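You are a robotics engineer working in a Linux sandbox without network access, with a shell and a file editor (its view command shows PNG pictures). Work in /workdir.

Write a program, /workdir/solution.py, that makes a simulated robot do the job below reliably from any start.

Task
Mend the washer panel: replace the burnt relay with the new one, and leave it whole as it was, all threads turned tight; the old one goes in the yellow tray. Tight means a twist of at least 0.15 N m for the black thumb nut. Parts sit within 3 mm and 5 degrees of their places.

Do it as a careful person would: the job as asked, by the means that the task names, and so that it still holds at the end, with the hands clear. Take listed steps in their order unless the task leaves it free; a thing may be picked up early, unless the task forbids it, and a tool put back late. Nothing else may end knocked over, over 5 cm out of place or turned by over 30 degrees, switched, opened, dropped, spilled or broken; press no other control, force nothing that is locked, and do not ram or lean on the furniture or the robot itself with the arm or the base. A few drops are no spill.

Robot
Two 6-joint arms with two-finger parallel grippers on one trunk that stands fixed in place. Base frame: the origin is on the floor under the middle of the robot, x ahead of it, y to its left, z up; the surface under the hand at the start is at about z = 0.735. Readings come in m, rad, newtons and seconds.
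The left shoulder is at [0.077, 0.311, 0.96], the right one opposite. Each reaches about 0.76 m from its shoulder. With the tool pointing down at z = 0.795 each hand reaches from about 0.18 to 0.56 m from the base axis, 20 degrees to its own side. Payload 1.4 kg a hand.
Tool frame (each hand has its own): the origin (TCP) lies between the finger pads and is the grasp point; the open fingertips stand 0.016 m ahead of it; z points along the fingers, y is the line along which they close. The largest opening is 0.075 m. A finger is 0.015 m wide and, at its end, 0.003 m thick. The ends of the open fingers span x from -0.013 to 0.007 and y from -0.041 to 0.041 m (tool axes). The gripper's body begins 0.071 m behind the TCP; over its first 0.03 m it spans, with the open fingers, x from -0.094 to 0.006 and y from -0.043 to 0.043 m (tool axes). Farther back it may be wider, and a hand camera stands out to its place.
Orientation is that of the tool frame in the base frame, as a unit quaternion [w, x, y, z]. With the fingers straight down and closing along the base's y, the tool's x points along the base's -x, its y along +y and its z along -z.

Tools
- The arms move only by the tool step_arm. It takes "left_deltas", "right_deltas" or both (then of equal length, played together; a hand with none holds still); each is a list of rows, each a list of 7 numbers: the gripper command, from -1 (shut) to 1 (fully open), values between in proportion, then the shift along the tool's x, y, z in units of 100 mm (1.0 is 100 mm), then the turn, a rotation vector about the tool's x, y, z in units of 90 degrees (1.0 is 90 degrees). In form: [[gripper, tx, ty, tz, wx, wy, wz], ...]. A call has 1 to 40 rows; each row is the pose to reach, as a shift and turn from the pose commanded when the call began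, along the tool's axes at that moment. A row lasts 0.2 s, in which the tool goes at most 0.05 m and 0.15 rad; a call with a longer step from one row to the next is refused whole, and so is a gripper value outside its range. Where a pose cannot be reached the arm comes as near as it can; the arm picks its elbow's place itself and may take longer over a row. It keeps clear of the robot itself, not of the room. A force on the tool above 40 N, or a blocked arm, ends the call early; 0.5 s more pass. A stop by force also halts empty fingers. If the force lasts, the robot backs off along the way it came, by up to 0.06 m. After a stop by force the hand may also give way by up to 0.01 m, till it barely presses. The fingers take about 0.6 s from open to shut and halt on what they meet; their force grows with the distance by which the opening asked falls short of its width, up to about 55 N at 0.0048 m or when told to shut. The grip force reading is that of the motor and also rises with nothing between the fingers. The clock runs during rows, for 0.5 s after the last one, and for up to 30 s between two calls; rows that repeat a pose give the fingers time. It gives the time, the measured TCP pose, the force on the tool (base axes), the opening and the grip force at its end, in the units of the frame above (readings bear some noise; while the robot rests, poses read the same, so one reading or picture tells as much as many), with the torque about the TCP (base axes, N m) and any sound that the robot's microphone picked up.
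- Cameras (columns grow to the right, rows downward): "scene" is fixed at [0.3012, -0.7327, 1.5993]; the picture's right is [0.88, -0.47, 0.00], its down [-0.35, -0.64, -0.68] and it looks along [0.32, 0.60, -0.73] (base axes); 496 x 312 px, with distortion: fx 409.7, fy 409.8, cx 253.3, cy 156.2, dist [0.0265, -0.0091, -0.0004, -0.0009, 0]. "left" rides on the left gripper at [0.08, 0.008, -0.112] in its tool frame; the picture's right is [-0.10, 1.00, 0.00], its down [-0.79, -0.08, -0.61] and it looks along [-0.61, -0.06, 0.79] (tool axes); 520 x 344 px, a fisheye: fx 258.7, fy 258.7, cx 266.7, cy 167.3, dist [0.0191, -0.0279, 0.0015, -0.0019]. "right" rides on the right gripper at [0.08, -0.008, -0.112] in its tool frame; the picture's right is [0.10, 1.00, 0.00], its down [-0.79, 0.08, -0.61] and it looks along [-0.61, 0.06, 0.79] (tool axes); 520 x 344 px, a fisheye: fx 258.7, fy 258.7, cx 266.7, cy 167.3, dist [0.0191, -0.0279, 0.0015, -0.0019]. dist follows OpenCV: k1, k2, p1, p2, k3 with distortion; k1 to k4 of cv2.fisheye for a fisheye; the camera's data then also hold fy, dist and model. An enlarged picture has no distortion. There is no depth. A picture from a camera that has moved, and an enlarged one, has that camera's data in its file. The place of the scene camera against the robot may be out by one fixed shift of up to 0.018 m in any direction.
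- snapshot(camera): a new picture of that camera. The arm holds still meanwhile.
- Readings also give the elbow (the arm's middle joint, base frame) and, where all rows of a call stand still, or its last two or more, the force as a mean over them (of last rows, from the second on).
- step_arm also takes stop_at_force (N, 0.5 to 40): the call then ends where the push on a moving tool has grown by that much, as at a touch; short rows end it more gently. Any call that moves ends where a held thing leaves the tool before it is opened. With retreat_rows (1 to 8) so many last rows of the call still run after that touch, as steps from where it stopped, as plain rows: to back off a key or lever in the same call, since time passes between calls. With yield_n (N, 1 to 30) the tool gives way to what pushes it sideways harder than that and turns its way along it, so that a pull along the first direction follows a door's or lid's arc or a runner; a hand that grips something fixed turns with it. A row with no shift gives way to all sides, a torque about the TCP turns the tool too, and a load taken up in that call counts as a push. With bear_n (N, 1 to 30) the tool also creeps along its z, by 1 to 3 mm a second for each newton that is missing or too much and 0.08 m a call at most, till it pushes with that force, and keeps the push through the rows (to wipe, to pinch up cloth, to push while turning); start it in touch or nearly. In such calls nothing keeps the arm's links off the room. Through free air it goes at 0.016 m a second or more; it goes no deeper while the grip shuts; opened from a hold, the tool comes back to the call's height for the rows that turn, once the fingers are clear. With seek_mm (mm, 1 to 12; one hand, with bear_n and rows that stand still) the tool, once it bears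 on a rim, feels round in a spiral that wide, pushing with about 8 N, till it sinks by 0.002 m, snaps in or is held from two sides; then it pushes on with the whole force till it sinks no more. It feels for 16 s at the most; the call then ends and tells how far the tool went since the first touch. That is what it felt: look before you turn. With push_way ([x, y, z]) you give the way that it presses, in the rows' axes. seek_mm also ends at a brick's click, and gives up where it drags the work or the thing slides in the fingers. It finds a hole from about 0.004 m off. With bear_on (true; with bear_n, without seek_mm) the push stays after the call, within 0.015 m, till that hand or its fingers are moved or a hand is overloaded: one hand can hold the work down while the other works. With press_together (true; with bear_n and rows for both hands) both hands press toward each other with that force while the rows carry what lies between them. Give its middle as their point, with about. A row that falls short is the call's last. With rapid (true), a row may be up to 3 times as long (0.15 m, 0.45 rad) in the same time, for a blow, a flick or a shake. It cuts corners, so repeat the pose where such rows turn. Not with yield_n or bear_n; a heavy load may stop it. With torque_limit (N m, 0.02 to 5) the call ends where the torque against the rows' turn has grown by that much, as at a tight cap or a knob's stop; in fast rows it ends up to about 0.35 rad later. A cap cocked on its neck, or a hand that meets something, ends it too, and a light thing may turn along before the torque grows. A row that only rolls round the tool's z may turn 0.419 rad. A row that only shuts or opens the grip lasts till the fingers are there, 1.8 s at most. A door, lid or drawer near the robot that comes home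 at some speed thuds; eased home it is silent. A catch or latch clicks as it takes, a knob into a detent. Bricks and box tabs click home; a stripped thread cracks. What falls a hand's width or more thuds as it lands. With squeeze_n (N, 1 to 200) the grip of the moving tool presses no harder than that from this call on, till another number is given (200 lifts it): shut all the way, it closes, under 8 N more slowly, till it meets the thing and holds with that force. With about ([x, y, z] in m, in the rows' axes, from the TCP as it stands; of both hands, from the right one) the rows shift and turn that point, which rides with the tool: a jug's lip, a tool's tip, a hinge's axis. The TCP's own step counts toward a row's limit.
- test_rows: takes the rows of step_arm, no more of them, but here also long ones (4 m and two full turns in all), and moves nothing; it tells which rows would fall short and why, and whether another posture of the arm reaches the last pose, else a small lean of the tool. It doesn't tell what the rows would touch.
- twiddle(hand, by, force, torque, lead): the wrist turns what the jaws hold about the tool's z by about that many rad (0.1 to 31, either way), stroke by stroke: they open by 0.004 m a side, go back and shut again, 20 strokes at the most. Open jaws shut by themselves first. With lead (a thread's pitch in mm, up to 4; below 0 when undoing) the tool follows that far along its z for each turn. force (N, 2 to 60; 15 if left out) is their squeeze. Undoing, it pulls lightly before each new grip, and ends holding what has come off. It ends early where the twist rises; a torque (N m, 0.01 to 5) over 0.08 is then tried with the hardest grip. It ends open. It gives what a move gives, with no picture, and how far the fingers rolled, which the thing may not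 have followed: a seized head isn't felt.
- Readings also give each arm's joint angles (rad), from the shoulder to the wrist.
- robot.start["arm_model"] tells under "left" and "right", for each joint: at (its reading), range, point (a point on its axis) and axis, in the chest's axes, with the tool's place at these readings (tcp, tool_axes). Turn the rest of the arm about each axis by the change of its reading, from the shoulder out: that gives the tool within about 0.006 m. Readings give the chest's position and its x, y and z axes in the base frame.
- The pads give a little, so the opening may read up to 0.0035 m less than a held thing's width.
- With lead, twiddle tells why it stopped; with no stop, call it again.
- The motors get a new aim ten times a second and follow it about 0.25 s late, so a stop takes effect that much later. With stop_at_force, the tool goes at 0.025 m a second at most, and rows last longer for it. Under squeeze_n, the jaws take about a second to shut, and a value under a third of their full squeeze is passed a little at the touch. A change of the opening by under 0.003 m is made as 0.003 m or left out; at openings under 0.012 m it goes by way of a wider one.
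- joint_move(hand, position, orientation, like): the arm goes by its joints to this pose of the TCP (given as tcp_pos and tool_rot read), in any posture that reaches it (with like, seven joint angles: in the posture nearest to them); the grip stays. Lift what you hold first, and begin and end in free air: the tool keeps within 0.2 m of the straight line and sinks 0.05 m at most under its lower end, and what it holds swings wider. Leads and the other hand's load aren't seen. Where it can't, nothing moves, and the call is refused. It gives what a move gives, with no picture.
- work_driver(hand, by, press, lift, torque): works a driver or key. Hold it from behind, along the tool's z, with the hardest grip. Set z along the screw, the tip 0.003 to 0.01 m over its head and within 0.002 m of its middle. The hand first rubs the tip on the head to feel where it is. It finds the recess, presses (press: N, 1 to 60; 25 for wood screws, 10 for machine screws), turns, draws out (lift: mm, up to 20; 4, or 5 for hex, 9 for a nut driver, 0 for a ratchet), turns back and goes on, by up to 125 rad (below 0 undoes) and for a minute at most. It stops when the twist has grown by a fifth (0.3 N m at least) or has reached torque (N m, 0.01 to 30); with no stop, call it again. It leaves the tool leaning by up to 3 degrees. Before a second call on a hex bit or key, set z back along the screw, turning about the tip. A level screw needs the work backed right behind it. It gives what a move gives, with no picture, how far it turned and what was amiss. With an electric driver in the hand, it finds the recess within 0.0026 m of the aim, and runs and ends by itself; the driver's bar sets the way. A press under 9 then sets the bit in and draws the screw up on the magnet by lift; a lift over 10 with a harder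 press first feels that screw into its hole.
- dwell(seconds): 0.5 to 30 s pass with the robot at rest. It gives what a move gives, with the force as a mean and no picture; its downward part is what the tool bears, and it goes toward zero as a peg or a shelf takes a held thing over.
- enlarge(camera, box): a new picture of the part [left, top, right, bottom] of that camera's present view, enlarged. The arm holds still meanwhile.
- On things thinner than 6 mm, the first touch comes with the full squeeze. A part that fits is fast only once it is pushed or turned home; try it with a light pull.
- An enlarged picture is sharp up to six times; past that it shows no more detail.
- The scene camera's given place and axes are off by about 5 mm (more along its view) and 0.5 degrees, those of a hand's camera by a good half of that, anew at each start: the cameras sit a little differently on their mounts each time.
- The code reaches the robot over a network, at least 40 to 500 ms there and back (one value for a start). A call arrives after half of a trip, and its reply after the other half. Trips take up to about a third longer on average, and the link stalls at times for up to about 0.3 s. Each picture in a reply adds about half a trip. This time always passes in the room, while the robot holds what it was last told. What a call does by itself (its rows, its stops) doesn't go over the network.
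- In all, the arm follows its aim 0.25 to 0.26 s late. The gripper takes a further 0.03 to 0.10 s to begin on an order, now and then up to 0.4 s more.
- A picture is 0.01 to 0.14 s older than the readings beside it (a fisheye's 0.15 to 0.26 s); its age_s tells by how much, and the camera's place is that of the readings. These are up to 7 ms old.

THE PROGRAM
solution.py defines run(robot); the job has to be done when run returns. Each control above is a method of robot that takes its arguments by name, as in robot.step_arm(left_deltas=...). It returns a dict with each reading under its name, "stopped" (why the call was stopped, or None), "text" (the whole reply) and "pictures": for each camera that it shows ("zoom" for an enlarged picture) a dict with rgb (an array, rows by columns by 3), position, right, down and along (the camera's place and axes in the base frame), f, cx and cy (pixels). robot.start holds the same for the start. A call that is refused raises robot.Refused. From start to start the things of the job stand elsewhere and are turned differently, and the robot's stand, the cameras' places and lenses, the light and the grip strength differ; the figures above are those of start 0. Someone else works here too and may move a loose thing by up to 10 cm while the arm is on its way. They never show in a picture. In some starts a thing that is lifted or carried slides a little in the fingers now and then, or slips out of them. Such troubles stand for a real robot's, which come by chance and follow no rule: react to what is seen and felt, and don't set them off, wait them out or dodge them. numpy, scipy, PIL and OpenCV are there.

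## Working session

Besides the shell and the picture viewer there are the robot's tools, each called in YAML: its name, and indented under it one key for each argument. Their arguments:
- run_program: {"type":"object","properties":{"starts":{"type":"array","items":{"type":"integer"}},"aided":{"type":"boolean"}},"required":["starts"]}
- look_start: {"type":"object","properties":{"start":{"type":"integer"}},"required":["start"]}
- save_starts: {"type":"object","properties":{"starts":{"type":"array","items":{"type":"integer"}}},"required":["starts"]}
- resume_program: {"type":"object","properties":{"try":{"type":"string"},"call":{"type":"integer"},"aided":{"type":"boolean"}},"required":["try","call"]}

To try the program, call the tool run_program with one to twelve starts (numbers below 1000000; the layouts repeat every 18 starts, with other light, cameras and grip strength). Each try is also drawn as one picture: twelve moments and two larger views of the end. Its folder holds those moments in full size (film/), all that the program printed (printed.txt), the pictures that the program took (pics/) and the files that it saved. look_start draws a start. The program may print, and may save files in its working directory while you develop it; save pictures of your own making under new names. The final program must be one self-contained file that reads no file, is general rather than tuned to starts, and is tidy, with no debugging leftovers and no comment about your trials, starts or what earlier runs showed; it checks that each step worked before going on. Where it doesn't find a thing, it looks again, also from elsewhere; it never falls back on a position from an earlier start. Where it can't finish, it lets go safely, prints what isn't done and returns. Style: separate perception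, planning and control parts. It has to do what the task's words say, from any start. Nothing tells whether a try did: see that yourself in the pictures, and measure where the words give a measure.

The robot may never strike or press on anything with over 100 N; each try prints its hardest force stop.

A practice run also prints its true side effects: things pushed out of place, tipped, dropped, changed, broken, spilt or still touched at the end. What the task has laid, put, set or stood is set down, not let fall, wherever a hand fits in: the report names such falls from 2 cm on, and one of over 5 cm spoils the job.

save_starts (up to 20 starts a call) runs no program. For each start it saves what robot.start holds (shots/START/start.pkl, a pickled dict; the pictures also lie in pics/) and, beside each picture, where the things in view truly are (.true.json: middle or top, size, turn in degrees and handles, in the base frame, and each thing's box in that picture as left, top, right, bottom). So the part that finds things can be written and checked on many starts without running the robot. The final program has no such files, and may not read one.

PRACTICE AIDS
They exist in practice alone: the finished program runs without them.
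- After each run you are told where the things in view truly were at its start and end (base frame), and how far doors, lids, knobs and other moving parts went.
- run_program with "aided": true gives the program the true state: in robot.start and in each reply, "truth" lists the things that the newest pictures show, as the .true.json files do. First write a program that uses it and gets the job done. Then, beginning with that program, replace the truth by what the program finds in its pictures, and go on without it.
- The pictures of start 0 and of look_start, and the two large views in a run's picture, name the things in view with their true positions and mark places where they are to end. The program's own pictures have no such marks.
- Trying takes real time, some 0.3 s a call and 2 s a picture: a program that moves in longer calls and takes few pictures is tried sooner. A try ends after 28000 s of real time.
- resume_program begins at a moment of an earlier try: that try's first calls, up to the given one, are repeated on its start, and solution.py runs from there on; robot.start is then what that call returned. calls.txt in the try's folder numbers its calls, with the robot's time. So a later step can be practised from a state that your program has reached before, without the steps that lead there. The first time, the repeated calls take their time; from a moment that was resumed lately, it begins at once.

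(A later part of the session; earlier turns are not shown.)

```bash
cd /workdir; cat src/h_work.py
```

```text
# ======================================================================================
# Control: skills
# ======================================================================================

HELD = np.array([3 * MM, 0.5 * MM, 2 * MM, 0.01, 0.02, 0.01])      # how a part may lie in the fingers
PULLS = [*[(force, 0.078) for force in (6, 10, 13, 16, 18, 20, 22, 24)],           # N, and m of give
         (26, 0.095), (29, 0.11), (32, 0.125)]
HOLDING_FORCE = 14               # N
NUT_OPENING = 0.042
WRIST_STIFFNESS = 8.3            # N m at the nut for each rad that the wrist's roll trails its command
FIRM_TWIST = 0.29                # N m


class Hands:
    """What the two hands can do with the parts."""

    def __init__(self, robot):
        self.left, self.right = Arm(robot, 'left'), Arm(robot, 'right')
        self.left.partner, self.right.partner = self.right, self.left
        self.scene = Scene([self.left, self.right])
        self.resting = []

    def held_by(self, arm):
        return next((part for part in self.scene.parts if part.hand is arm), None)

    # ---- getting about

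    def travel(self, arm, target, alone=True):
        """Go up, across and down, no higher than what stands on the way asks for."""
        if alone:
            self.rest(arm.partner)
        if arm in self.resting:
            self.resting.remove(arm)
        part = self.held_by(arm)
        lowest = TIP if part is None else part.pose[:3, 3]
        start, end = carry(arm.tool, lowest), carry(target, lowest)
        radius = 0.045 if part is None else 0.025 + part.size[1] / 2 * (part.size[1] > FULL_OPENING) + 0.015
        height = travel_height(arm.tool, target, lowest, radius, BOARD + self.scene.solids([part]))
        if np.linalg.norm((end - start)[:2]) < 0.012 and np.linalg.norm(gap(target, arm.tool)[3:]) < 0.2:
            height = 0.0
        path = arm.lift(height - start[2], 0.015) if start[2] < height - 3 * MM else []
        above = shifted(target, UP * (height - end[2])) if end[2] < height - 3 * MM else target
        try:
            path += arm.line(above, 0.03, path[-1] if path else None)
        except Trouble:
            path += arm.arc(above, path[-1] if path else arm.q)
        if not arm.follow(path if above is target else path + arm.line(target, 0.015, path[-1])):
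            raise Trouble(f'the {arm.side} hand was stopped on its way')

    def rest(self, arm):
        if arm not in self.resting:
            place = carry(arm.calibration.foot(), arm.chain.points[0] * [0, 1.1, 0] + [0.3, 0, 0])
            self.travel(arm, aimed([place[0], place[1], 0.17], 0, 10 * DEG), alone=False)
            self.resting.append(arm)

    @staticmethod
    def descend(arm, target, clearance):
        """Line up over a target and go straight down; False if it is too far off or the fingers land on something."""
        above = shifted(target, UP * clearance)
        if not arm.is_at(target, 0.012, np.inf) or np.linalg.norm(gap(target, arm.tool)[3:]) > 0.2:
            return False
        if not arm.is_at(target, 3 * MM, np.inf):
            arm.glide(above)
            arm.trim(above, TIP, 3 * MM, 5 * MM, tries=2)
        arm.glide(target)
        arm.trim(target, TIP, 1.2 * MM, tries=4)
        if arm.is_at(target):
            return True
        arm.relax()
        arm.rise(clearance + 0.015)
        return False

    # ---- finding

    def survey(self):
        """Find the board with each hand's camera."""
        for arm in (self.left, self.right):
            for x, y in ((0, 0.08), (0, 0), (0.06, 0.08), (-0.06, 0.08), (0, 0.2), (0, -0.08)):
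                place = np.array([x, arm.outward * y, 0.02])
                target = lookout(arm, place)
                if target is not None:
                    self.travel(arm, target)
                    self.scene.mount_camera(arm)
                    if self.scene.find_board(arm, place):
                        break
            else:
                raise Trouble('the panel was not found')

    def find(self, arm, part, place, radius=0.13):
        """Look for a part about a place, then round about it and with the other hand."""
        ring = [(0, 0), (-0.1, 0), (0.08, 0), (0, 0.14), (0, -0.14), (-0.12, 0.14), (-0.12, -0.14), (-0.2, 0)]
        for looker, (dx, dy) in itertools.product((arm, arm.partner), ring):
            aim = np.array([place[0] + dx, place[1] + dy, 0.01])
            target = lookout(looker, aim, 0.15)
            if target is not None:
                self.travel(looker, target)
                if self.scene.spot(part, self.scene.look(looker, aim, (165,)), aim, radius):
                    return
        raise Trouble(f'the {part.name} was not found')

    def sight(self, arm, part):
        """Look closely at a part below the hand; the view if the part is there."""
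        scene, centre = self.scene, part.pose[:3, 3] + UP * part.size[2] / 2
        view = scene.look(arm, centre, (150, 70) if part.fitted and part is not scene.fascia else (165,))
        return (view.placed if part.fitted else scene.spot(part, view, centre, 0.03)) and view

    def offset(self, arm, part):
        """How far a part on the panel is seen to be from its seat, as a nudge."""
        for _ in range(3):
            view = self.sight(arm, part)
            offset = self.scene.offset(part, view) if view else None
            if offset is not None:
                return offset
            arm.glide(shifted(arm.tool, [0.006, 0, 0.012]))
        return None

    # ---- taking and setting down

    def reach_for(self, arm, part, goals, yaws, leans):
        """Bring the open fingers round a part; the grip, or None if none leads to a goal."""
        rest = part.rest
        for _ in range(6):
            grip = plan_grip(arm, part, goals(), yaws, BOARD + self.scene.solids([part]), leans)
            if grip is None:
                return None
            before, top = part.pose, part.size[2] - part.hold
            arm.width = grip.opening
            self.travel(arm, shifted(before @ grip.tool, UP * (top + 0.028)))
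            seen = self.sight(arm, part)
            if not seen and not part.fitted:
                self.find(arm, part, before[:3, 3])
            if not np.allclose(part.rest, rest):
                raise Trouble(f'the {part.name} lies on another face')
            if seen and self.descend(arm, part.pose @ grip.tool, top + 0.014):
                return grip
        raise Trouble(f'the {part.name} could not be approached')

    def close(self, arm, part, grip):
        """Shut the fingers on a part; True if they hold it."""
        arm.set_width(0, part.squeeze)
        if not grip.width - 0.0045 < arm.opening < grip.width + 0.003:
            arm.set_width(grip.opening)
            arm.rise(0.03)
            return False
        seen, meant = inverse(arm.tool) @ part.pose, inverse(grip.tool)
        part.pose = pose(rotation(gap(seen, meant)[3:] * [0, 1, 0]) @ meant[:3, :3], seen[:3, 3] * [1, 0, 1])
        part.hand, arm.load = arm, arm.opening
        return True

    def take(self, arms, part, goals, yaws=None, holds=None, leans=LEANS):
        """Take a part with the first of some hands that can bring it to a goal; that hand, or None.

        A push fit needs the other hand to hold the panel down at one of some places.
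        """
        for arm in arms:
            for _ in range(4):
                grip = self.reach_for(arm, part, goals, yaws(arm) if yaws else None, leans)
                if grip is None:
                    break
                if self.pull_off(arm, part, grip, holds) if part.fast else self.close(arm, part, grip):
                    return arm
                if part.fitted and not part.fast and self.offset(arm, part) is None:
                    self.scene.lose(part)
            else:
                raise Trouble(f'the {part.name} could not be taken')
        return None

    def lift_out(self, arm, part):
        """Draw a held part straight up out of its seat. If the panel is seen to come along, put it back."""
        start = arm.q
        for extra in (0.004, 0.012, 0.02):
            if part.where()[2, 3] < part.clear - 4 * MM:
                arm.rise(part.clear - part.where()[2, 3] + extra, 0.005)
        part.fitted = False
        placed = part is self.scene.fascia or any(self.check_hold(arm, part).placed for _ in range(2))
        if not placed or part.where()[2, 3] < part.mouth + 3 * MM:
            arm.follow([arm.q + (start - arm.q) * s for s in eased(8)], free=False)
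            part.fitted = True
            self.let_go(arm, part, self.scene.seat(part))
            raise Trouble(f'the {part.name} does not come out')

    def let_go(self, arm, part, T=None):
        """Open the fingers and draw them off; the part is left upright, or at T."""
        here = part.where()
        arm.relax()
        arm.set_width(min(FULL_OPENING, arm.opening + 0.016))
        part.hand = None
        part.pose = upright(here[:3, 3], yaw_of(here)) if T is None else T
        arm.rise(part.size[2] - part.hold + 0.018)

    def set_down(self, arm, part, goals):
        """Stand a held part at the first of some poses where nothing is in the way."""
        def within_reach(goal):
            tool = goal @ inverse(part.pose)
            return arm.reaches(tool) and arm.reaches(shifted(tool, HEAD_ROOM)) and hand_clear(tool, obstacles)

        obstacles = BOARD + self.scene.solids([part])
        for goal in itertools.islice(filter(within_reach, goals), 3):
            target = goal @ inverse(part.pose)
            self.travel(arm, shifted(target, UP * 0.012))
            if not arm.is_at(target, 0.02, 0.03):
                raise Trouble(f'something holds the {part.name} back')
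            path = arm.line(shifted(target, -UP * 3 * MM), 0.006)
            push = arm.lead(path)[-1] + arm.bearing(path[-1], -2.5 * UP, TIP)
            arm.play([*arm.lead(path), push, push, push])
            if part.where()[2, 3] < goal[2, 3] + 0.008:
                here = part.where()
                return self.let_go(arm, part, upright([here[0, 3], here[1, 3], goal[2, 3]], yaw_of(here)))
        raise Trouble(f'no place to set the {part.name} down')

    def recover(self):
        """After a mishap, take note of what has slipped and draw both hands off the panel."""
        for arm in (self.left, self.right):
            part = self.held_by(arm)
            if arm.emptied():
                part.pose, part.hand, arm.load = part.where(), None, None
                if np.linalg.norm(gap(part.pose, self.scene.seat(part))[:2]) < 6 * MM:
                    part.pose, part.fitted = self.scene.seat(part), True
                else:
                    self.scene.lose(part)
            arm.relax()
            if part is not None and part.hand and part.fast:
                self.let_go(arm, part, self.scene.seat(part))
            elif arm not in self.resting:
                if arm.load is None and arm.opening > 0.01:
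                    arm.set_width(min(FULL_OPENING, arm.opening + 0.008))
                if arm.tip[2] < 0.08:
                    arm.rise(0.03)

    def give_up(self):
        """Lower what the hands still hold onto whatever lies below, and let go."""
        for part in self.scene.parts:
            if part.hand:
                place = part.where()[:3, 3]
                below = safe_height(place, place, 0.01, BOARD + self.scene.solids([part]))
                part.hand.dip(part.pose[:3, 3], max(place[2] - below, 0) + 3 * MM)
                self.let_go(part.hand, part)

    # ---- pulling off

    def hold_down(self, helper, places, puller, width):
        """Set the helper's shut fingers on the panel; the height of the place where they stand."""
        target = plan_helper(helper, places, puller, puller.q, width)
        helper.width = 0.0
        self.travel(helper, shifted(target, [0, 0.04 * helper.outward, 0.04]), alone=False)
        helper.glide(shifted(target, UP * 0.014))
        self.scene.look(helper, carry(target, TIP), (150,))
        helper.trim(shifted(target, UP * 0.008), TIP, 2 * MM, 3 * MM, 3)
        helper.glide(shifted(target, -UP * 3 * MM), 0.005, free=False)
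        return carry(target, TIP)[2]

    def press(self, helper, height):
        """Press as hard as the robot allows. The links bend, so the fingers seem to sink in a little."""
        helper.relax()
        q = helper.q
        push = helper.bearing(q, plan_force(helper, q, TIP, -MOST_FORCE), TIP)
        if not any(helper.ramp(q + helper.sag + share * push, 12) for share in (1, 0.9, 0.8)) \
                or helper.force[2] < HOLDING_FORCE or not -0.016 < helper.tip[2] - height < 0.004:
            raise Trouble('the panel is not held down')

    def release_hold(self, helper):
        helper.relax()
        helper.rise(0.02)
        helper.glide(shifted(helper.tool, [-0.01, 0.05 * helper.outward, 0.02]), 0.02)

    def pull(self, arm, height):
        """Pull harder and harder till the held part pops off."""
        q, last, arm.heard = arm.q, arm.tip[2], ''
        for force, give in PULLS:
            if arm.partner.force[2] < HOLDING_FORCE:
                arm.relax()
                self.press(arm.partner, height)
            arm.play([q + arm.sag + arm.bearing(q, plan_force(arm, q, TIP, force, give), TIP)] * 2)
            if arm.heard or arm.tip[2] > last + 5 * MM:
                break
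            last = max(last, arm.tip[2])
        arm.settle()
        if not arm.heard_of('pop'):
            arm.ramp(q + arm.sag, 10)
        arm.relax()
        return arm.heard_of('pop')

    def pull_off(self, arm, part, grip, places):
        helper = arm.partner
        height = self.hold_down(helper, places, arm, grip.opening)
        arm.heard = ''
        try:
            self.press(helper, height)
            if self.close(arm, part, grip) and not self.pull(arm, height):
                self.let_go(arm, part, self.scene.seat(part))
        finally:
            part.fast = not arm.heard_of('pop')
            self.release_hold(helper)
        return part.hand is arm

    # ---- fitting

    def check_hold(self, arm, part):
        """Look at the seat and at how the part lies in the fingers."""
        scene = self.scene
        view = scene.look(arm, part.where()[:3, 3], (150,) if part is scene.fascia else (150, 60))
        scene.refit(part, view, HELD)
        return view

    def watch(self, arm, part):
        """The fascia hides the housing from the hand that holds it, so the other hand looks."""
        watcher, side = arm.partner, arm.partner.outward
        if watcher in self.resting:
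            self.travel(watcher, aimed([-0.075, 0.175 * side, 0.11], -0.35 * side, 15 * DEG), alone=False)
        view = self.scene.look(watcher, np.array([0, 0.06 * side, 0.035]), (130,))
        if view.placed:
            self.scene.refit(part, view, [1 * MM, 3 * MM, 1 * MM, 0.01, 0.003, 0.003])

    def look_over(self, arm, part):
        return self.watch(arm, part) if part is self.scene.fascia else self.check_hold(arm, part)

    def line_up(self, arm, part, goal):
        """Hold a part just over its seat, from where the shoulder will dip it into the mouth."""
        def target(lowest, highest):
            way, over = arm.swing(part.pose[:3, 3]), np.clip(part.where()[2, 3] - part.mouth, lowest, highest)
            return shifted(at_height(goal(), part.mouth), way / way[2] * over) @ inverse(part.pose)

        self.check_hold(arm, part)
        if part is self.scene.fascia:
            self.watch(arm, part)
        arm.glide(target(4 * MM, 4 * MM), 0.006)
        self.look_over(arm, part)
        for _ in range(3):
            if arm.trim(target(2.5 * MM, 5 * MM), part.pose[:3, 3], 0.5 * MM, tries=4, spin=min(0.025, MM / part.size[1])):
                break

    def lower(self, arm, part, goal):
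        """Let a part down into its seat, wriggling where it catches; True if it went in."""
        point, stalls, before = part.pose[:3, 3], 0, np.inf
        if part.where()[2, 3] > part.mouth:
            arm.dip(point, part.where()[2, 3] - part.mouth + 3 * MM)
        while part.where()[2, 3] > part.depth:
            stalls = stalls + 1 if before - part.where()[2, 3] < 1 * MM else 0
            if stalls > 6:
                return False
            before = part.where()[2, 3]
            path = arm.line(at_height(goal, max(before - 0.007, part.depth - 0.003)) @ inverse(part.pose), 0.004)
            commands = list(arm.lead(path))
            if stalls:
                middle = np.r_[path[-1][0], commands[-1][1:3], path[-1][3:]]
                commands = [middle + arm.bearing(path[-1], (0.6 + 0.45 * stalls) * size * level(k * 0.9) - 1.5 * UP, point)
                            for k, size in enumerate([0.5, 1, 1, 1, 1, 1, 1, 1, 0.5, 0])]
            arm.play(commands + commands[-1:])
        return True

    def push_home(self, arm, part):
        """Push harder and harder till the part snaps in."""
        q, point = arm.q, part.pose[:3, 3]
        for wanted in range(6, 37, 3):
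            if arm.heard_of('snap', 'click'):
                break
            arm.play([q + arm.sag + arm.bearing(q, plan_force(arm, q, point, -wanted), point)] * 2)
        arm.relax()
        return arm.heard_of('snap', 'click')

    def insert(self, arm, part):
        """Bring a held part through the mouth of its seat."""
        scene = self.scene
        self.travel(arm, at_height(scene.seat(part), part.clear) @ inverse(part.pose))
        for dx, dy in ((0, 0), (0, 0), (1, 0), (-1, 0), (0, 1), (0, -1)):
            def goal():
                return shifted(scene.seat(part), np.array([dx, dy, 0]) * 1.2 * MM)

            self.line_up(arm, part, goal)
            arm.heard = ''
            for _ in range(3):
                if self.lower(arm, part, goal()):
                    self.look_over(arm, part)
                    if part.where()[2, 3] < part.depth + 0.7 * MM:
                        return
                else:
                    break
            arm.relax()
            arm.glide(at_height(goal(), part.mouth + 0.01) @ inverse(part.pose), free=False)
        raise Trouble(f'the {part.name} does not go into its seat')

    # ---- turning nuts

    def straddle(self, arm, nut, way):
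        """Bring the open fingers round a nut on its stud; the joint path of a stroke, and its angle."""
        def centre():
            return self.scene.seat(nut)[:3, 3] + UP * nut.hold

        arm.width = NUT_OPENING
        for _ in range(4):
            T, swing = plan_stroke(arm, centre())
            self.travel(arm, shifted(upright(centre(), -way * swing) @ T, UP * 0.033))
            if self.sight(arm, nut) and self.descend(arm, upright(centre(), -way * swing) @ T, 0.024):
                path = [arm.q]
                for s in np.r_[0, eased(10)]:
                    path.append(arm.joints_for(upright(centre(), way * swing * (2 * s - 1)) @ T, path[-1]))
                return np.array(path[1:]), 2 * swing
        raise Trouble(f'the {nut.name} could not be approached')

    def spin(self, arm, nut, turns, squeeze):
        """Turn a nut stroke by stroke, undoing it for turns above 0. The squeeze sets where the fingers slip."""
        path, angle = self.straddle(arm, nut, np.sign(turns))
        go, back, correction = arm.lead(path[1:], path[0]), arm.lead(path[-2::-1], path[-1]), np.zeros(6)
        for _ in range(int(np.ceil(abs(turns) * 2 * np.pi / angle))):
            done = arm.play([arm.command, *go, go[-1], go[-1], *(back + np.outer(eased(len(back)), correction))],
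                            [0] * (len(go) + 2) + [NUT_OPENING] * (len(back) + 1), rapid=True, squeeze_n=squeeze)
            if not done or not arm.is_at(arm.calibration.forward(path[0])[0], 8 * MM, 7 * MM):
                raise Trouble(f'the fingers have strayed from the {nut.name}')
            correction += 0.5 * (path[0] - arm.q)

    def tighten(self, arm, nut):
        """With the fingers round a nut, twist it firmly; True if it stood the twist without turning on."""
        arm.relax()
        arm.set_width(0, 48)
        q, T, centre, twist = arm.q, arm.tool, self.scene.seat(nut)[:3, 3], 0.0
        for angle in np.arange(0.03, 0.2, 0.015) if abs(arm.opening - nut.size[0]) < 0.005 else ():
            command = arm.lead([arm.joints_for(swivelled(T, centre, -angle))], q)[0]
            arm.play([command] * 3)
            twist = max(twist, (abs(command[5] - arm.q[5]) - arm.friction[5]) * WRIST_STIFFNESS)
            if twist > FIRM_TWIST:
                break
        arm.relax()
        arm.set_width(NUT_OPENING)
        if arm.heard_of('crack'):
            raise Trouble(f'the thread of the {nut.name} has stripped')
        return twist > 0.7 * FIRM_TWIST
```

```bash
cd /workdir; cat src/i_job.py; cat src/f_plan.py
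```

```text
# ======================================================================================
# The job
# ======================================================================================

TURNS, THREAD = 6, 6 * MM          # of a nut, from tight to free
PARKING = {'knob': (-0.125, -0.06), 'right nut': (-0.125, -0.15), 'left nut': (-0.125, 0.15), 'fascia': (-0.205, 0),
           'hood': (-0.125, 0.085), 'burnt relay': (-0.125, 0.01), 'new relay': (-0.125, 0.21)}
HOLDS = {'knob': [(6, 16, 45), (6, 28, 45)],              # where the second hand holds the panel down, in mm
         'burnt relay': [(8, -3, 38.7)], 'new relay': [(8, -3, 38.7)]}
ATTEMPTS = 4


class Job:
    def __init__(self, robot):
        self.robot, self.hands = robot, Hands(robot)
        self.scene, self.left, self.right = self.hands.scene, self.hands.left, self.hands.right

    def steps(self):
        scene = self.scene
        return [('find the panel and the parts', self.survey),
                ('stand the new relay on its pins', self.stand_up, scene.new_relay),
                ('pull the knob off', self.remove, scene.knob),
                ('undo the right nut', self.undo, scene.right_nut),
                ('undo the left nut', self.undo, scene.left_nut),
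                ('lift the fascia off', self.remove, scene.fascia),
                ('lift the hood off', self.remove, scene.hood),
                ('pull the burnt relay out', self.remove, scene.old_relay),
                ('put the burnt relay in the tray', self.scrap, scene.old_relay),
                ('plug the new relay in', self.fit, scene.new_relay),
                ('put the hood back', self.fit, scene.hood),
                ('put the fascia back', self.fit, scene.fascia),
                ('do the left nut up', self.fasten, scene.left_nut),
                ('do the right nut up', self.fasten, scene.right_nut),
                ('push the knob on', self.fit, scene.knob),
                ('draw the hands back', self.withdraw)]

    # ---- who takes what, and how

    def arms_for(self, part):
        """The hands that may handle a part, the one on its side of the panel first."""
        y = carry(inverse(self.left.calibration.foot()), self.scene.seat(part)[:3, 3])[1] \
            if part is self.scene.fascia else part.home[1, 3]
        return [self.left, self.right] if y > 0 else [self.right, self.left]

    def yaws_for(self, part):
        """The hand's yaws against a part with which the fingers have room at its seat."""
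        def yaws(arm):
            if part is self.scene.fascia:
                return [90 * DEG if arm is self.right else -90 * DEG]
            return [0.0] if part.period else None

        return yaws

    def parking(self, part, yaws=(0,)):
        return free_spots(part, PARKING[part.name], yaws, BOARD + self.scene.solids([part]))

    # ---- the steps

    def survey(self):
        self.hands.survey()
        self.hands.find(self.right, self.scene.tray, np.array([0, -0.255, 0]))
        self.hands.find(self.left, self.scene.new_relay, np.array([-0.03, 0.25, 0]))

    def stand_up(self, part):
        """Tip a part that lies on another face till it stands, first turning it to where a hand can do that."""
        hands, arms, yaws = self.hands, self.arms_for(part), [np.pi, 0]

        def spots():
            return self.parking(part, np.array([-90, 90, -120, 120, -60, 60]) * DEG)

        def tipped():
            return [spot @ resting(part.solids, rotation([0, -angle, 0])) for angle in TIPPING for spot in spots()[:30]]

        def handy():
            obstacles, goals, trial = BOARD + self.scene.solids([part]), tipped(), copy.copy(part)
            return [trial.pose for trial.pose in spots()[:30] if plan_grip(arms[0], trial, goals, yaws, obstacles, STEEP_LEANS)]

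        for _ in range(6):
            if part.standing:
                return
            arm, goals = hands.take(arms, part, tipped, lambda _: yaws, leans=STEEP_LEANS), tipped
            if arm is None:
                arm, goals = hands.take(arms, part, handy, lambda _: yaws), handy
            if arm is None:
                break
            hands.set_down(arm, part, goals())
            hands.find(arm, part, part.pose[:3, 3])
        raise Trouble(f'the {part.name} cannot be stood up')

    def remove(self, part):
        """Take a part off the panel and stand it on the mat."""
        hands = self.hands
        holds = [carry(self.scene.housing.pose, np.array(place) * MM) for place in HOLDS.get(part.name, ())]
        arm = hands.take(self.arms_for(part), part, lambda: self.parking(part), self.yaws_for(part), holds)
        if arm is None:
            raise Trouble(f'the {part.name} is out of reach')
        if part.fitted:
            hands.lift_out(arm, part)
        hands.set_down(arm, part, self.parking(part))

    def undo(self, nut):
        """Turn a nut till it is seen to have risen by its thread's length, and take it off."""
        hands, arm, risen = self.hands, self.arms_for(nut)[0], THREAD
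        for turns in (TURNS + 1, 4) if nut.fitted else ():
            hands.spin(arm, nut, turns, 45)
            nut.pose = shifted(self.scene.seat(nut), UP * THREAD)
            arm.rise(0.025)
            offset = hands.offset(arm, nut)
            risen = THREAD if offset is None else offset[2]
            if risen > 0.8 * THREAD:
                break
        if risen < 0.6 * THREAD:
            raise Trouble(f'the {nut.name} does not come undone')
        self.remove(nut)

    def scrap(self, relay):
        """Stand the burnt relay in the tray."""
        hands, scene, tray = self.hands, self.scene, self.scene.tray

        def goals():
            place = carry(tray.pose, UP * 3 * MM)
            return [upright(place, yaw_of(relay.where()) + turn * DEG) for turn in (0, 20, -20, 45, -45)]

        arm = hands.take([self.right, self.left], relay, goals)
        if arm is None:
            raise Trouble('the tray is out of reach')
        for _ in range(4):
            before = tray.pose[:3, 3]
            targets = [at_height(goal, 0.05) @ inverse(relay.pose) for goal in goals()]
            hands.travel(arm, next(filter(arm.reaches, targets), targets[0]))
            if not hands.sight(arm, tray):
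                hands.find(arm, tray, before)
            elif np.linalg.norm(tray.pose[:3, 3] - before) < 0.015:
                hands.set_down(arm, relay, goals())
                if hands.sight(arm, relay) and abs(carry(inverse(tray.pose), relay.pose[:3, 3])[:2]).max() < 0.03:
                    return
                break
        raise Trouble('the burnt relay is not in the tray')

    def bring(self, part):
        """Take a part from where it stands and let it down into its seat; the hand that holds it."""
        hands = self.hands
        self.stand_up(part)
        for _ in range(3):
            arm = hands.take(self.arms_for(part), part, lambda: [self.scene.seat(part)], self.yaws_for(part))
            if arm is not None:
                part.fitted = False
                hands.insert(arm, part)
                return arm

            def spots():
                return self.parking(part, np.array([0, 25, -25, 50, -50]) * DEG)

            arm = hands.take(self.arms_for(part), part, spots)
            if arm is None:
                break
            hands.set_down(arm, part, spots())
        raise Trouble(f'the {part.name} is out of reach')

    def fit(self, part):
        """Put a part in its place on the panel, and see that it sits there."""
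        hands, scene = self.hands, self.scene
        if part.fast:
            self.remove(part)
        arm = self.bring(part)
        if part.name in HOLDS:
            part.fast = hands.push_home(arm, part)
            if not part.fast:
                raise Trouble(f'the {part.name} does not snap in')
        part.fitted = True
        hands.let_go(arm, part, scene.seat(part))
        offset = hands.offset(arm, part)
        if offset is None or abs(offset[2]) > 2.5 * MM or np.linalg.norm(offset[3:5]) > 4 * DEG:
            raise Trouble(f'the {part.name} is not seen in its seat')

    def fasten(self, nut):
        """Set a nut on its stud and turn it till it is down and tight."""
        hands, arm, turns = self.hands, self.arms_for(nut)[0], TURNS + 0.3
        if not nut.fitted:
            holder = self.bring(nut)
            nut.fitted = True
            hands.let_go(holder, nut, shifted(self.scene.seat(nut), UP * THREAD))
        for _ in range(3):
            hands.spin(arm, nut, -turns, 20)
            tight = hands.tighten(arm, nut)
            nut.pose = self.scene.seat(nut)
            arm.rise(0.025)
            offset = hands.offset(arm, nut)
            if tight and offset is not None and offset[2] < 2.5 * MM:
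                return
            if not tight and offset is None:
                self.scene.lose(nut)
                break
            turns = 2 if offset is None else max(1, TURNS * offset[2] / THREAD)
        raise Trouble(f'the {nut.name} is not tight')

    def withdraw(self):
        for arm in (self.left, self.right):
            self.hands.rest(arm)

    # ---- when a step fails

    def empty_hands(self):
        self.hands.recover()
        for part in self.scene.parts:
            if part.hand:
                part.fitted = False
                self.hands.set_down(part.hand, part, self.parking(part, (0, yaw_of(part.where()))))

    def succeeds(self, action, *arguments):
        try:
            action(*arguments)
        except (Trouble, self.robot.Refused, np.linalg.LinAlgError) as trouble:
            print(f'Trouble: {trouble}')
            return False
        return True

    def attempt(self, action, *arguments):
        """Try a step a few times, each time from empty hands."""
        for _ in range(ATTEMPTS):
            if self.succeeds(action, *arguments):
                return True
            if not any(self.succeeds(self.empty_hands) for _ in range(3)):
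                break
        return False


def run(robot):
    job = Job(robot)
    steps = job.steps()
    for done, (_, *step) in enumerate(steps):
        if not job.attempt(*step):
            job.succeeds(job.hands.give_up)
            job.succeeds(job.withdraw)
            print('Not done: ' + '; '.join(name for name, *_ in steps[done:]) + '.')
            return
    print('The panel is mended.')
# ======================================================================================
# Planning: poses, forces and clearance
# ======================================================================================

TIP = np.array([0.0, 0.0, 0.016])
LEANS = np.array([15, 20, 25, 30, 10, 36, 43, 50]) * DEG        # in the order of preference
STEEP_LEANS = np.array([45, -37]) * DEG                         # from one to the other, a lying part is tipped up
TIPPING = np.array([82, 76]) * DEG                              # so far tipped, it rocks on onto its next face
HEAD_ROOM = 0.05 * UP
EASY_BEND = 0.85                 # rad; with a straighter elbow the hand is hard to place
MOST_BEND = 2.5                  # rad; with the elbow folded farther the hand comes near the robot itself
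MOST_FORCE = 36.5                # N; past these three limits the robot takes the arm for blocked
MOST_GIVE = 0.135                # m by which a command lies beyond the tool
MOST_LAG = 0.162                 # rad by which the shoulder trails its command


def aimed(place, yaw, lean, toward=None, point=TIP):
    """The tool pointing down, turned by yaw, then leant to point toward a bearing, with its point at a place."""
    toward = yaw if toward is None else toward
    R = rotation(lean * level(toward - np.pi / 2)) @ rotation(UP * yaw) @ np.diag([-1.0, 1, -1])
    return pose(R, np.array(place) - R @ point)


def apart(one, other):
    """The least distance between two sets of balls."""
    return (np.linalg.norm(one[0][:, None] - other[0], axis=2) - one[1][:, None] - other[1]).min()


def fingers_clear(T, opening, solids, margin):
    points = carry(T, np.vstack([solid.frame() for solid in gripper(opening)[2:]]))
    return all(solid.distance(points).min() > margin for solid in solids)


def hand_clear(T, solids):
    """Whether the camera and the finger rail keep off the bench and what stands on it."""
    centres, radii = carry(T, JUTTING_BALLS[:, :3]), JUTTING_BALLS[:, 3]
    return (centres[:, 2] > radii).all() and all((solid.distance(centres) > radii + 0.004).all() for solid in solids)


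def safe_height(start, end, radius, solids):
    """The top of what stands near a straight way."""
    low, high = np.minimum(start, end)[:2] - radius, np.maximum(start, end)[:2] + radius
    return max([0.0] + [solid.points[:, 2].max() for solid in solids
                        if (solid.points[:, :2].max(0) > low).all() and (solid.points[:, :2].min(0) < high).all()])


def travel_height(tool, target, point, radius, solids):
    """How high a point of the tool has to go for all within a radius of it, and the hand, to pass over the solids."""
    start, end = carry(tool, point), carry(target, point)
    heights = [safe_height(start, end, radius, solids)]
    for *centre, size in JUTTING_BALLS:
        a, b = carry(tool, centre), carry(target, centre)
        heights.append(safe_height(a, b, size + 0.03, solids) + size - min(a[2] - start[2], b[2] - end[2]))
    return max(heights) + 0.02


def lookout(arm, place, distance=0.19):
    """A pose from which the camera has a place and its surroundings in view."""
    for nearer, lean in itertools.product((0, 0.04, 0.08, 0.14), np.array([10, 20, 30]) * DEG):
        yaw = arm.bearing_of(place)
        T = aimed(place - nearer * level(yaw), yaw / 2, lean, point=distance * UP)
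        if arm.reaches(T) and carry(inverse(arm.calibration.foot()), T[:3, 3])[0] > 0.19:
            return T
    return None


class Grip:
    """The tool's pose in a part's frame, the part's width there, and the opening that goes round it."""

    def __init__(self, tool, width):
        self.tool, self.width = tool, width
        self.opening = min(FULL_OPENING, width + 0.018)


def plan_grip(arm, part, goals, yaws, obstacles, leans=LEANS):
    """The best grip that the arm can take where the part is and at one of the goals, or None.

    The hand leans only about the line along which it closes, so the part stays upright.
    """
    def bend(T, grip, margin):
        tool = T @ grip.tool
        low = hand_clear(tool, obstacles) and arm.bend(tool)
        return low and fingers_clear(tool, grip.opening, obstacles, margin) and min(low, arm.bend(shifted(tool, HEAD_ROOM)))

    if yaws is None:
        turns = np.arange(4) * 90 * DEG if part.period else np.arange(-180, 180, 15) * DEG
        yaws = sorted(turns, key=lambda yaw: abs(wrap(yaw + yaw_of(part.pose) - arm.bearing_of(part.pose[:3, 3]))))
    offsets = (0, 0.015, 0.03) if part.size[1] > FULL_OPENING else (0,)
    for margin, yaw in itertools.product((2 * MM, -1.5 * MM), yaws):
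        width, best, mark = part.size[1] if abs(np.cos(yaw)) > 0.5 else part.size[0], None, -1.0
        for lean, offset in itertools.product(leans, offsets) if width < FULL_OPENING else ():
            grip = Grip(aimed(part.hold * UP - offset * level(yaw), yaw, lean), width)
            cost = 0.7 * abs(lean - leans[0]) + 7 * offset
            here = EASY_BEND - cost > mark and bend(part.pose, grip, margin)
            there = here and next(filter(None, (bend(T, grip, margin) for T in goals)), 0)
            if there and min(here, there, EASY_BEND) - cost > mark:
                best, mark = grip, min(here, there, EASY_BEND) - cost
        if best is not None:
            return best
    return None


def plan_stroke(arm, centre):
    """The tool's pose about a nut's centre in mid stroke, and how far it can swing to either side."""
    best, mark = None, -1.0
    for swing, lean in itertools.product(np.array([75, 62, 50, 35]) * DEG, LEANS[:4]):
        T = aimed(np.zeros(3), arm.bearing_of(centre), lean)
        bend = min(arm.bend(upright(centre + rise * UP, angle) @ T) for angle in (-swing, 0, swing) for rise in (0, 0.03))
        worth = min(bend, EASY_BEND) - 0.5 * lean + 0.35 * swing
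        if bend and worth > mark:
            best, mark = (T, swing), worth
    if best is None:
        raise Trouble('no way to turn the nut')
    return best


def plan_force(arm, q, point, wanted, give=MOST_GIVE):
    """A force with up to the wanted upward part (below 0: downward) that the soft arm can exert.

    Slanting it toward the line from the shoulder takes load off the joints, so it is
    slanted as little as will do.
    """
    T, J = arm.calibration.forward(q)
    bearing, best = arm.bearing_of(T[:3, 3]), np.zeros(3)
    for slant, share in [(0, 0), *itertools.product((0.08, 0.16, 0.24, 0.32, 0.4), (0, 0.5, 1))]:
        way = np.sign(wanted) * (UP - slant * level(share * bearing))
        lag = arm.bearing(q, way, point)
        force = way * min(abs(wanted), give / np.linalg.norm(J[:3] @ lag), MOST_LAG / abs(lag[1]),
                          MOST_FORCE / np.linalg.norm(way))
        if abs(force[2]) > abs(best[2]) + 0.3:
            best = force
    return best


def plan_helper(helper, places, puller, q_pull, width):
    """The pose in which the helper's shut fingers hold the panel down best beside the pulling hand."""
    pull = plan_force(puller, q_pull, TIP, MOST_FORCE)
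    sprung = [puller.calibration.balls(q_pull + puller.bearing(q_pull, pull * s, TIP), width) for s in (0, 0.3, 0.6, 1)]
    side, best, mark = puller.outward, None, 0.0
    for place, yaw, lean, toward in itertools.product(places, (-40, -15, 15), (8, 15, 22, 29), (0, 30, 60)):
        bearing = helper.bearing_of(place)
        T = aimed(place, bearing + side * yaw * DEG, lean * DEG, bearing + side * toward * DEG)
        q = helper.solve(T)
        if q is None or not helper.reaches(shifted(T, 0.02 * UP)):
            continue
        push = plan_force(helper, q, TIP, -MOST_FORCE)
        worth = (-push[2] - 0.3 * abs(push[1]) - 0.1 * abs(push[0])) * (0.135 + side * place[1])
        if worth > mark:
            room = min(apart(helper.calibration.balls(q, 0), balls) for balls in sprung)
            aim_room = apart(helper.calibration.balls(q + helper.bearing(q, push, TIP), 0), sprung[0])
            worth *= np.interp(min(room, aim_room), [0.007, 0.0139, 0.014], [0, 0.6, 1])
            if worth > mark:
                best, mark = T, worth
    if best is None:
        raise Trouble('no room for a second hand on the panel')
    return best


def free_spots(part, place, yaws, others):
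    """Poses on the mat, nearest to a place first, at which a part has room for itself and the fingers."""
    spots = []
    for dx, dy in sorted(itertools.product((0, -0.04, -0.08), (0, 0.03, -0.03, 0.06, -0.06, 0.1, -0.1)),
                         key=lambda shift: np.hypot(*shift)):
        for yaw in yaws:
            T = upright(np.array([place[0] + dx, place[1] + dy, 0]), yaw)
            points = carry(T, np.vstack([solid.frame() for solid in part.solids]))
            if safe_height(points.min(0), points.max(0), 0.025, others) == 0:
                spots.append(T)
    return spots
```

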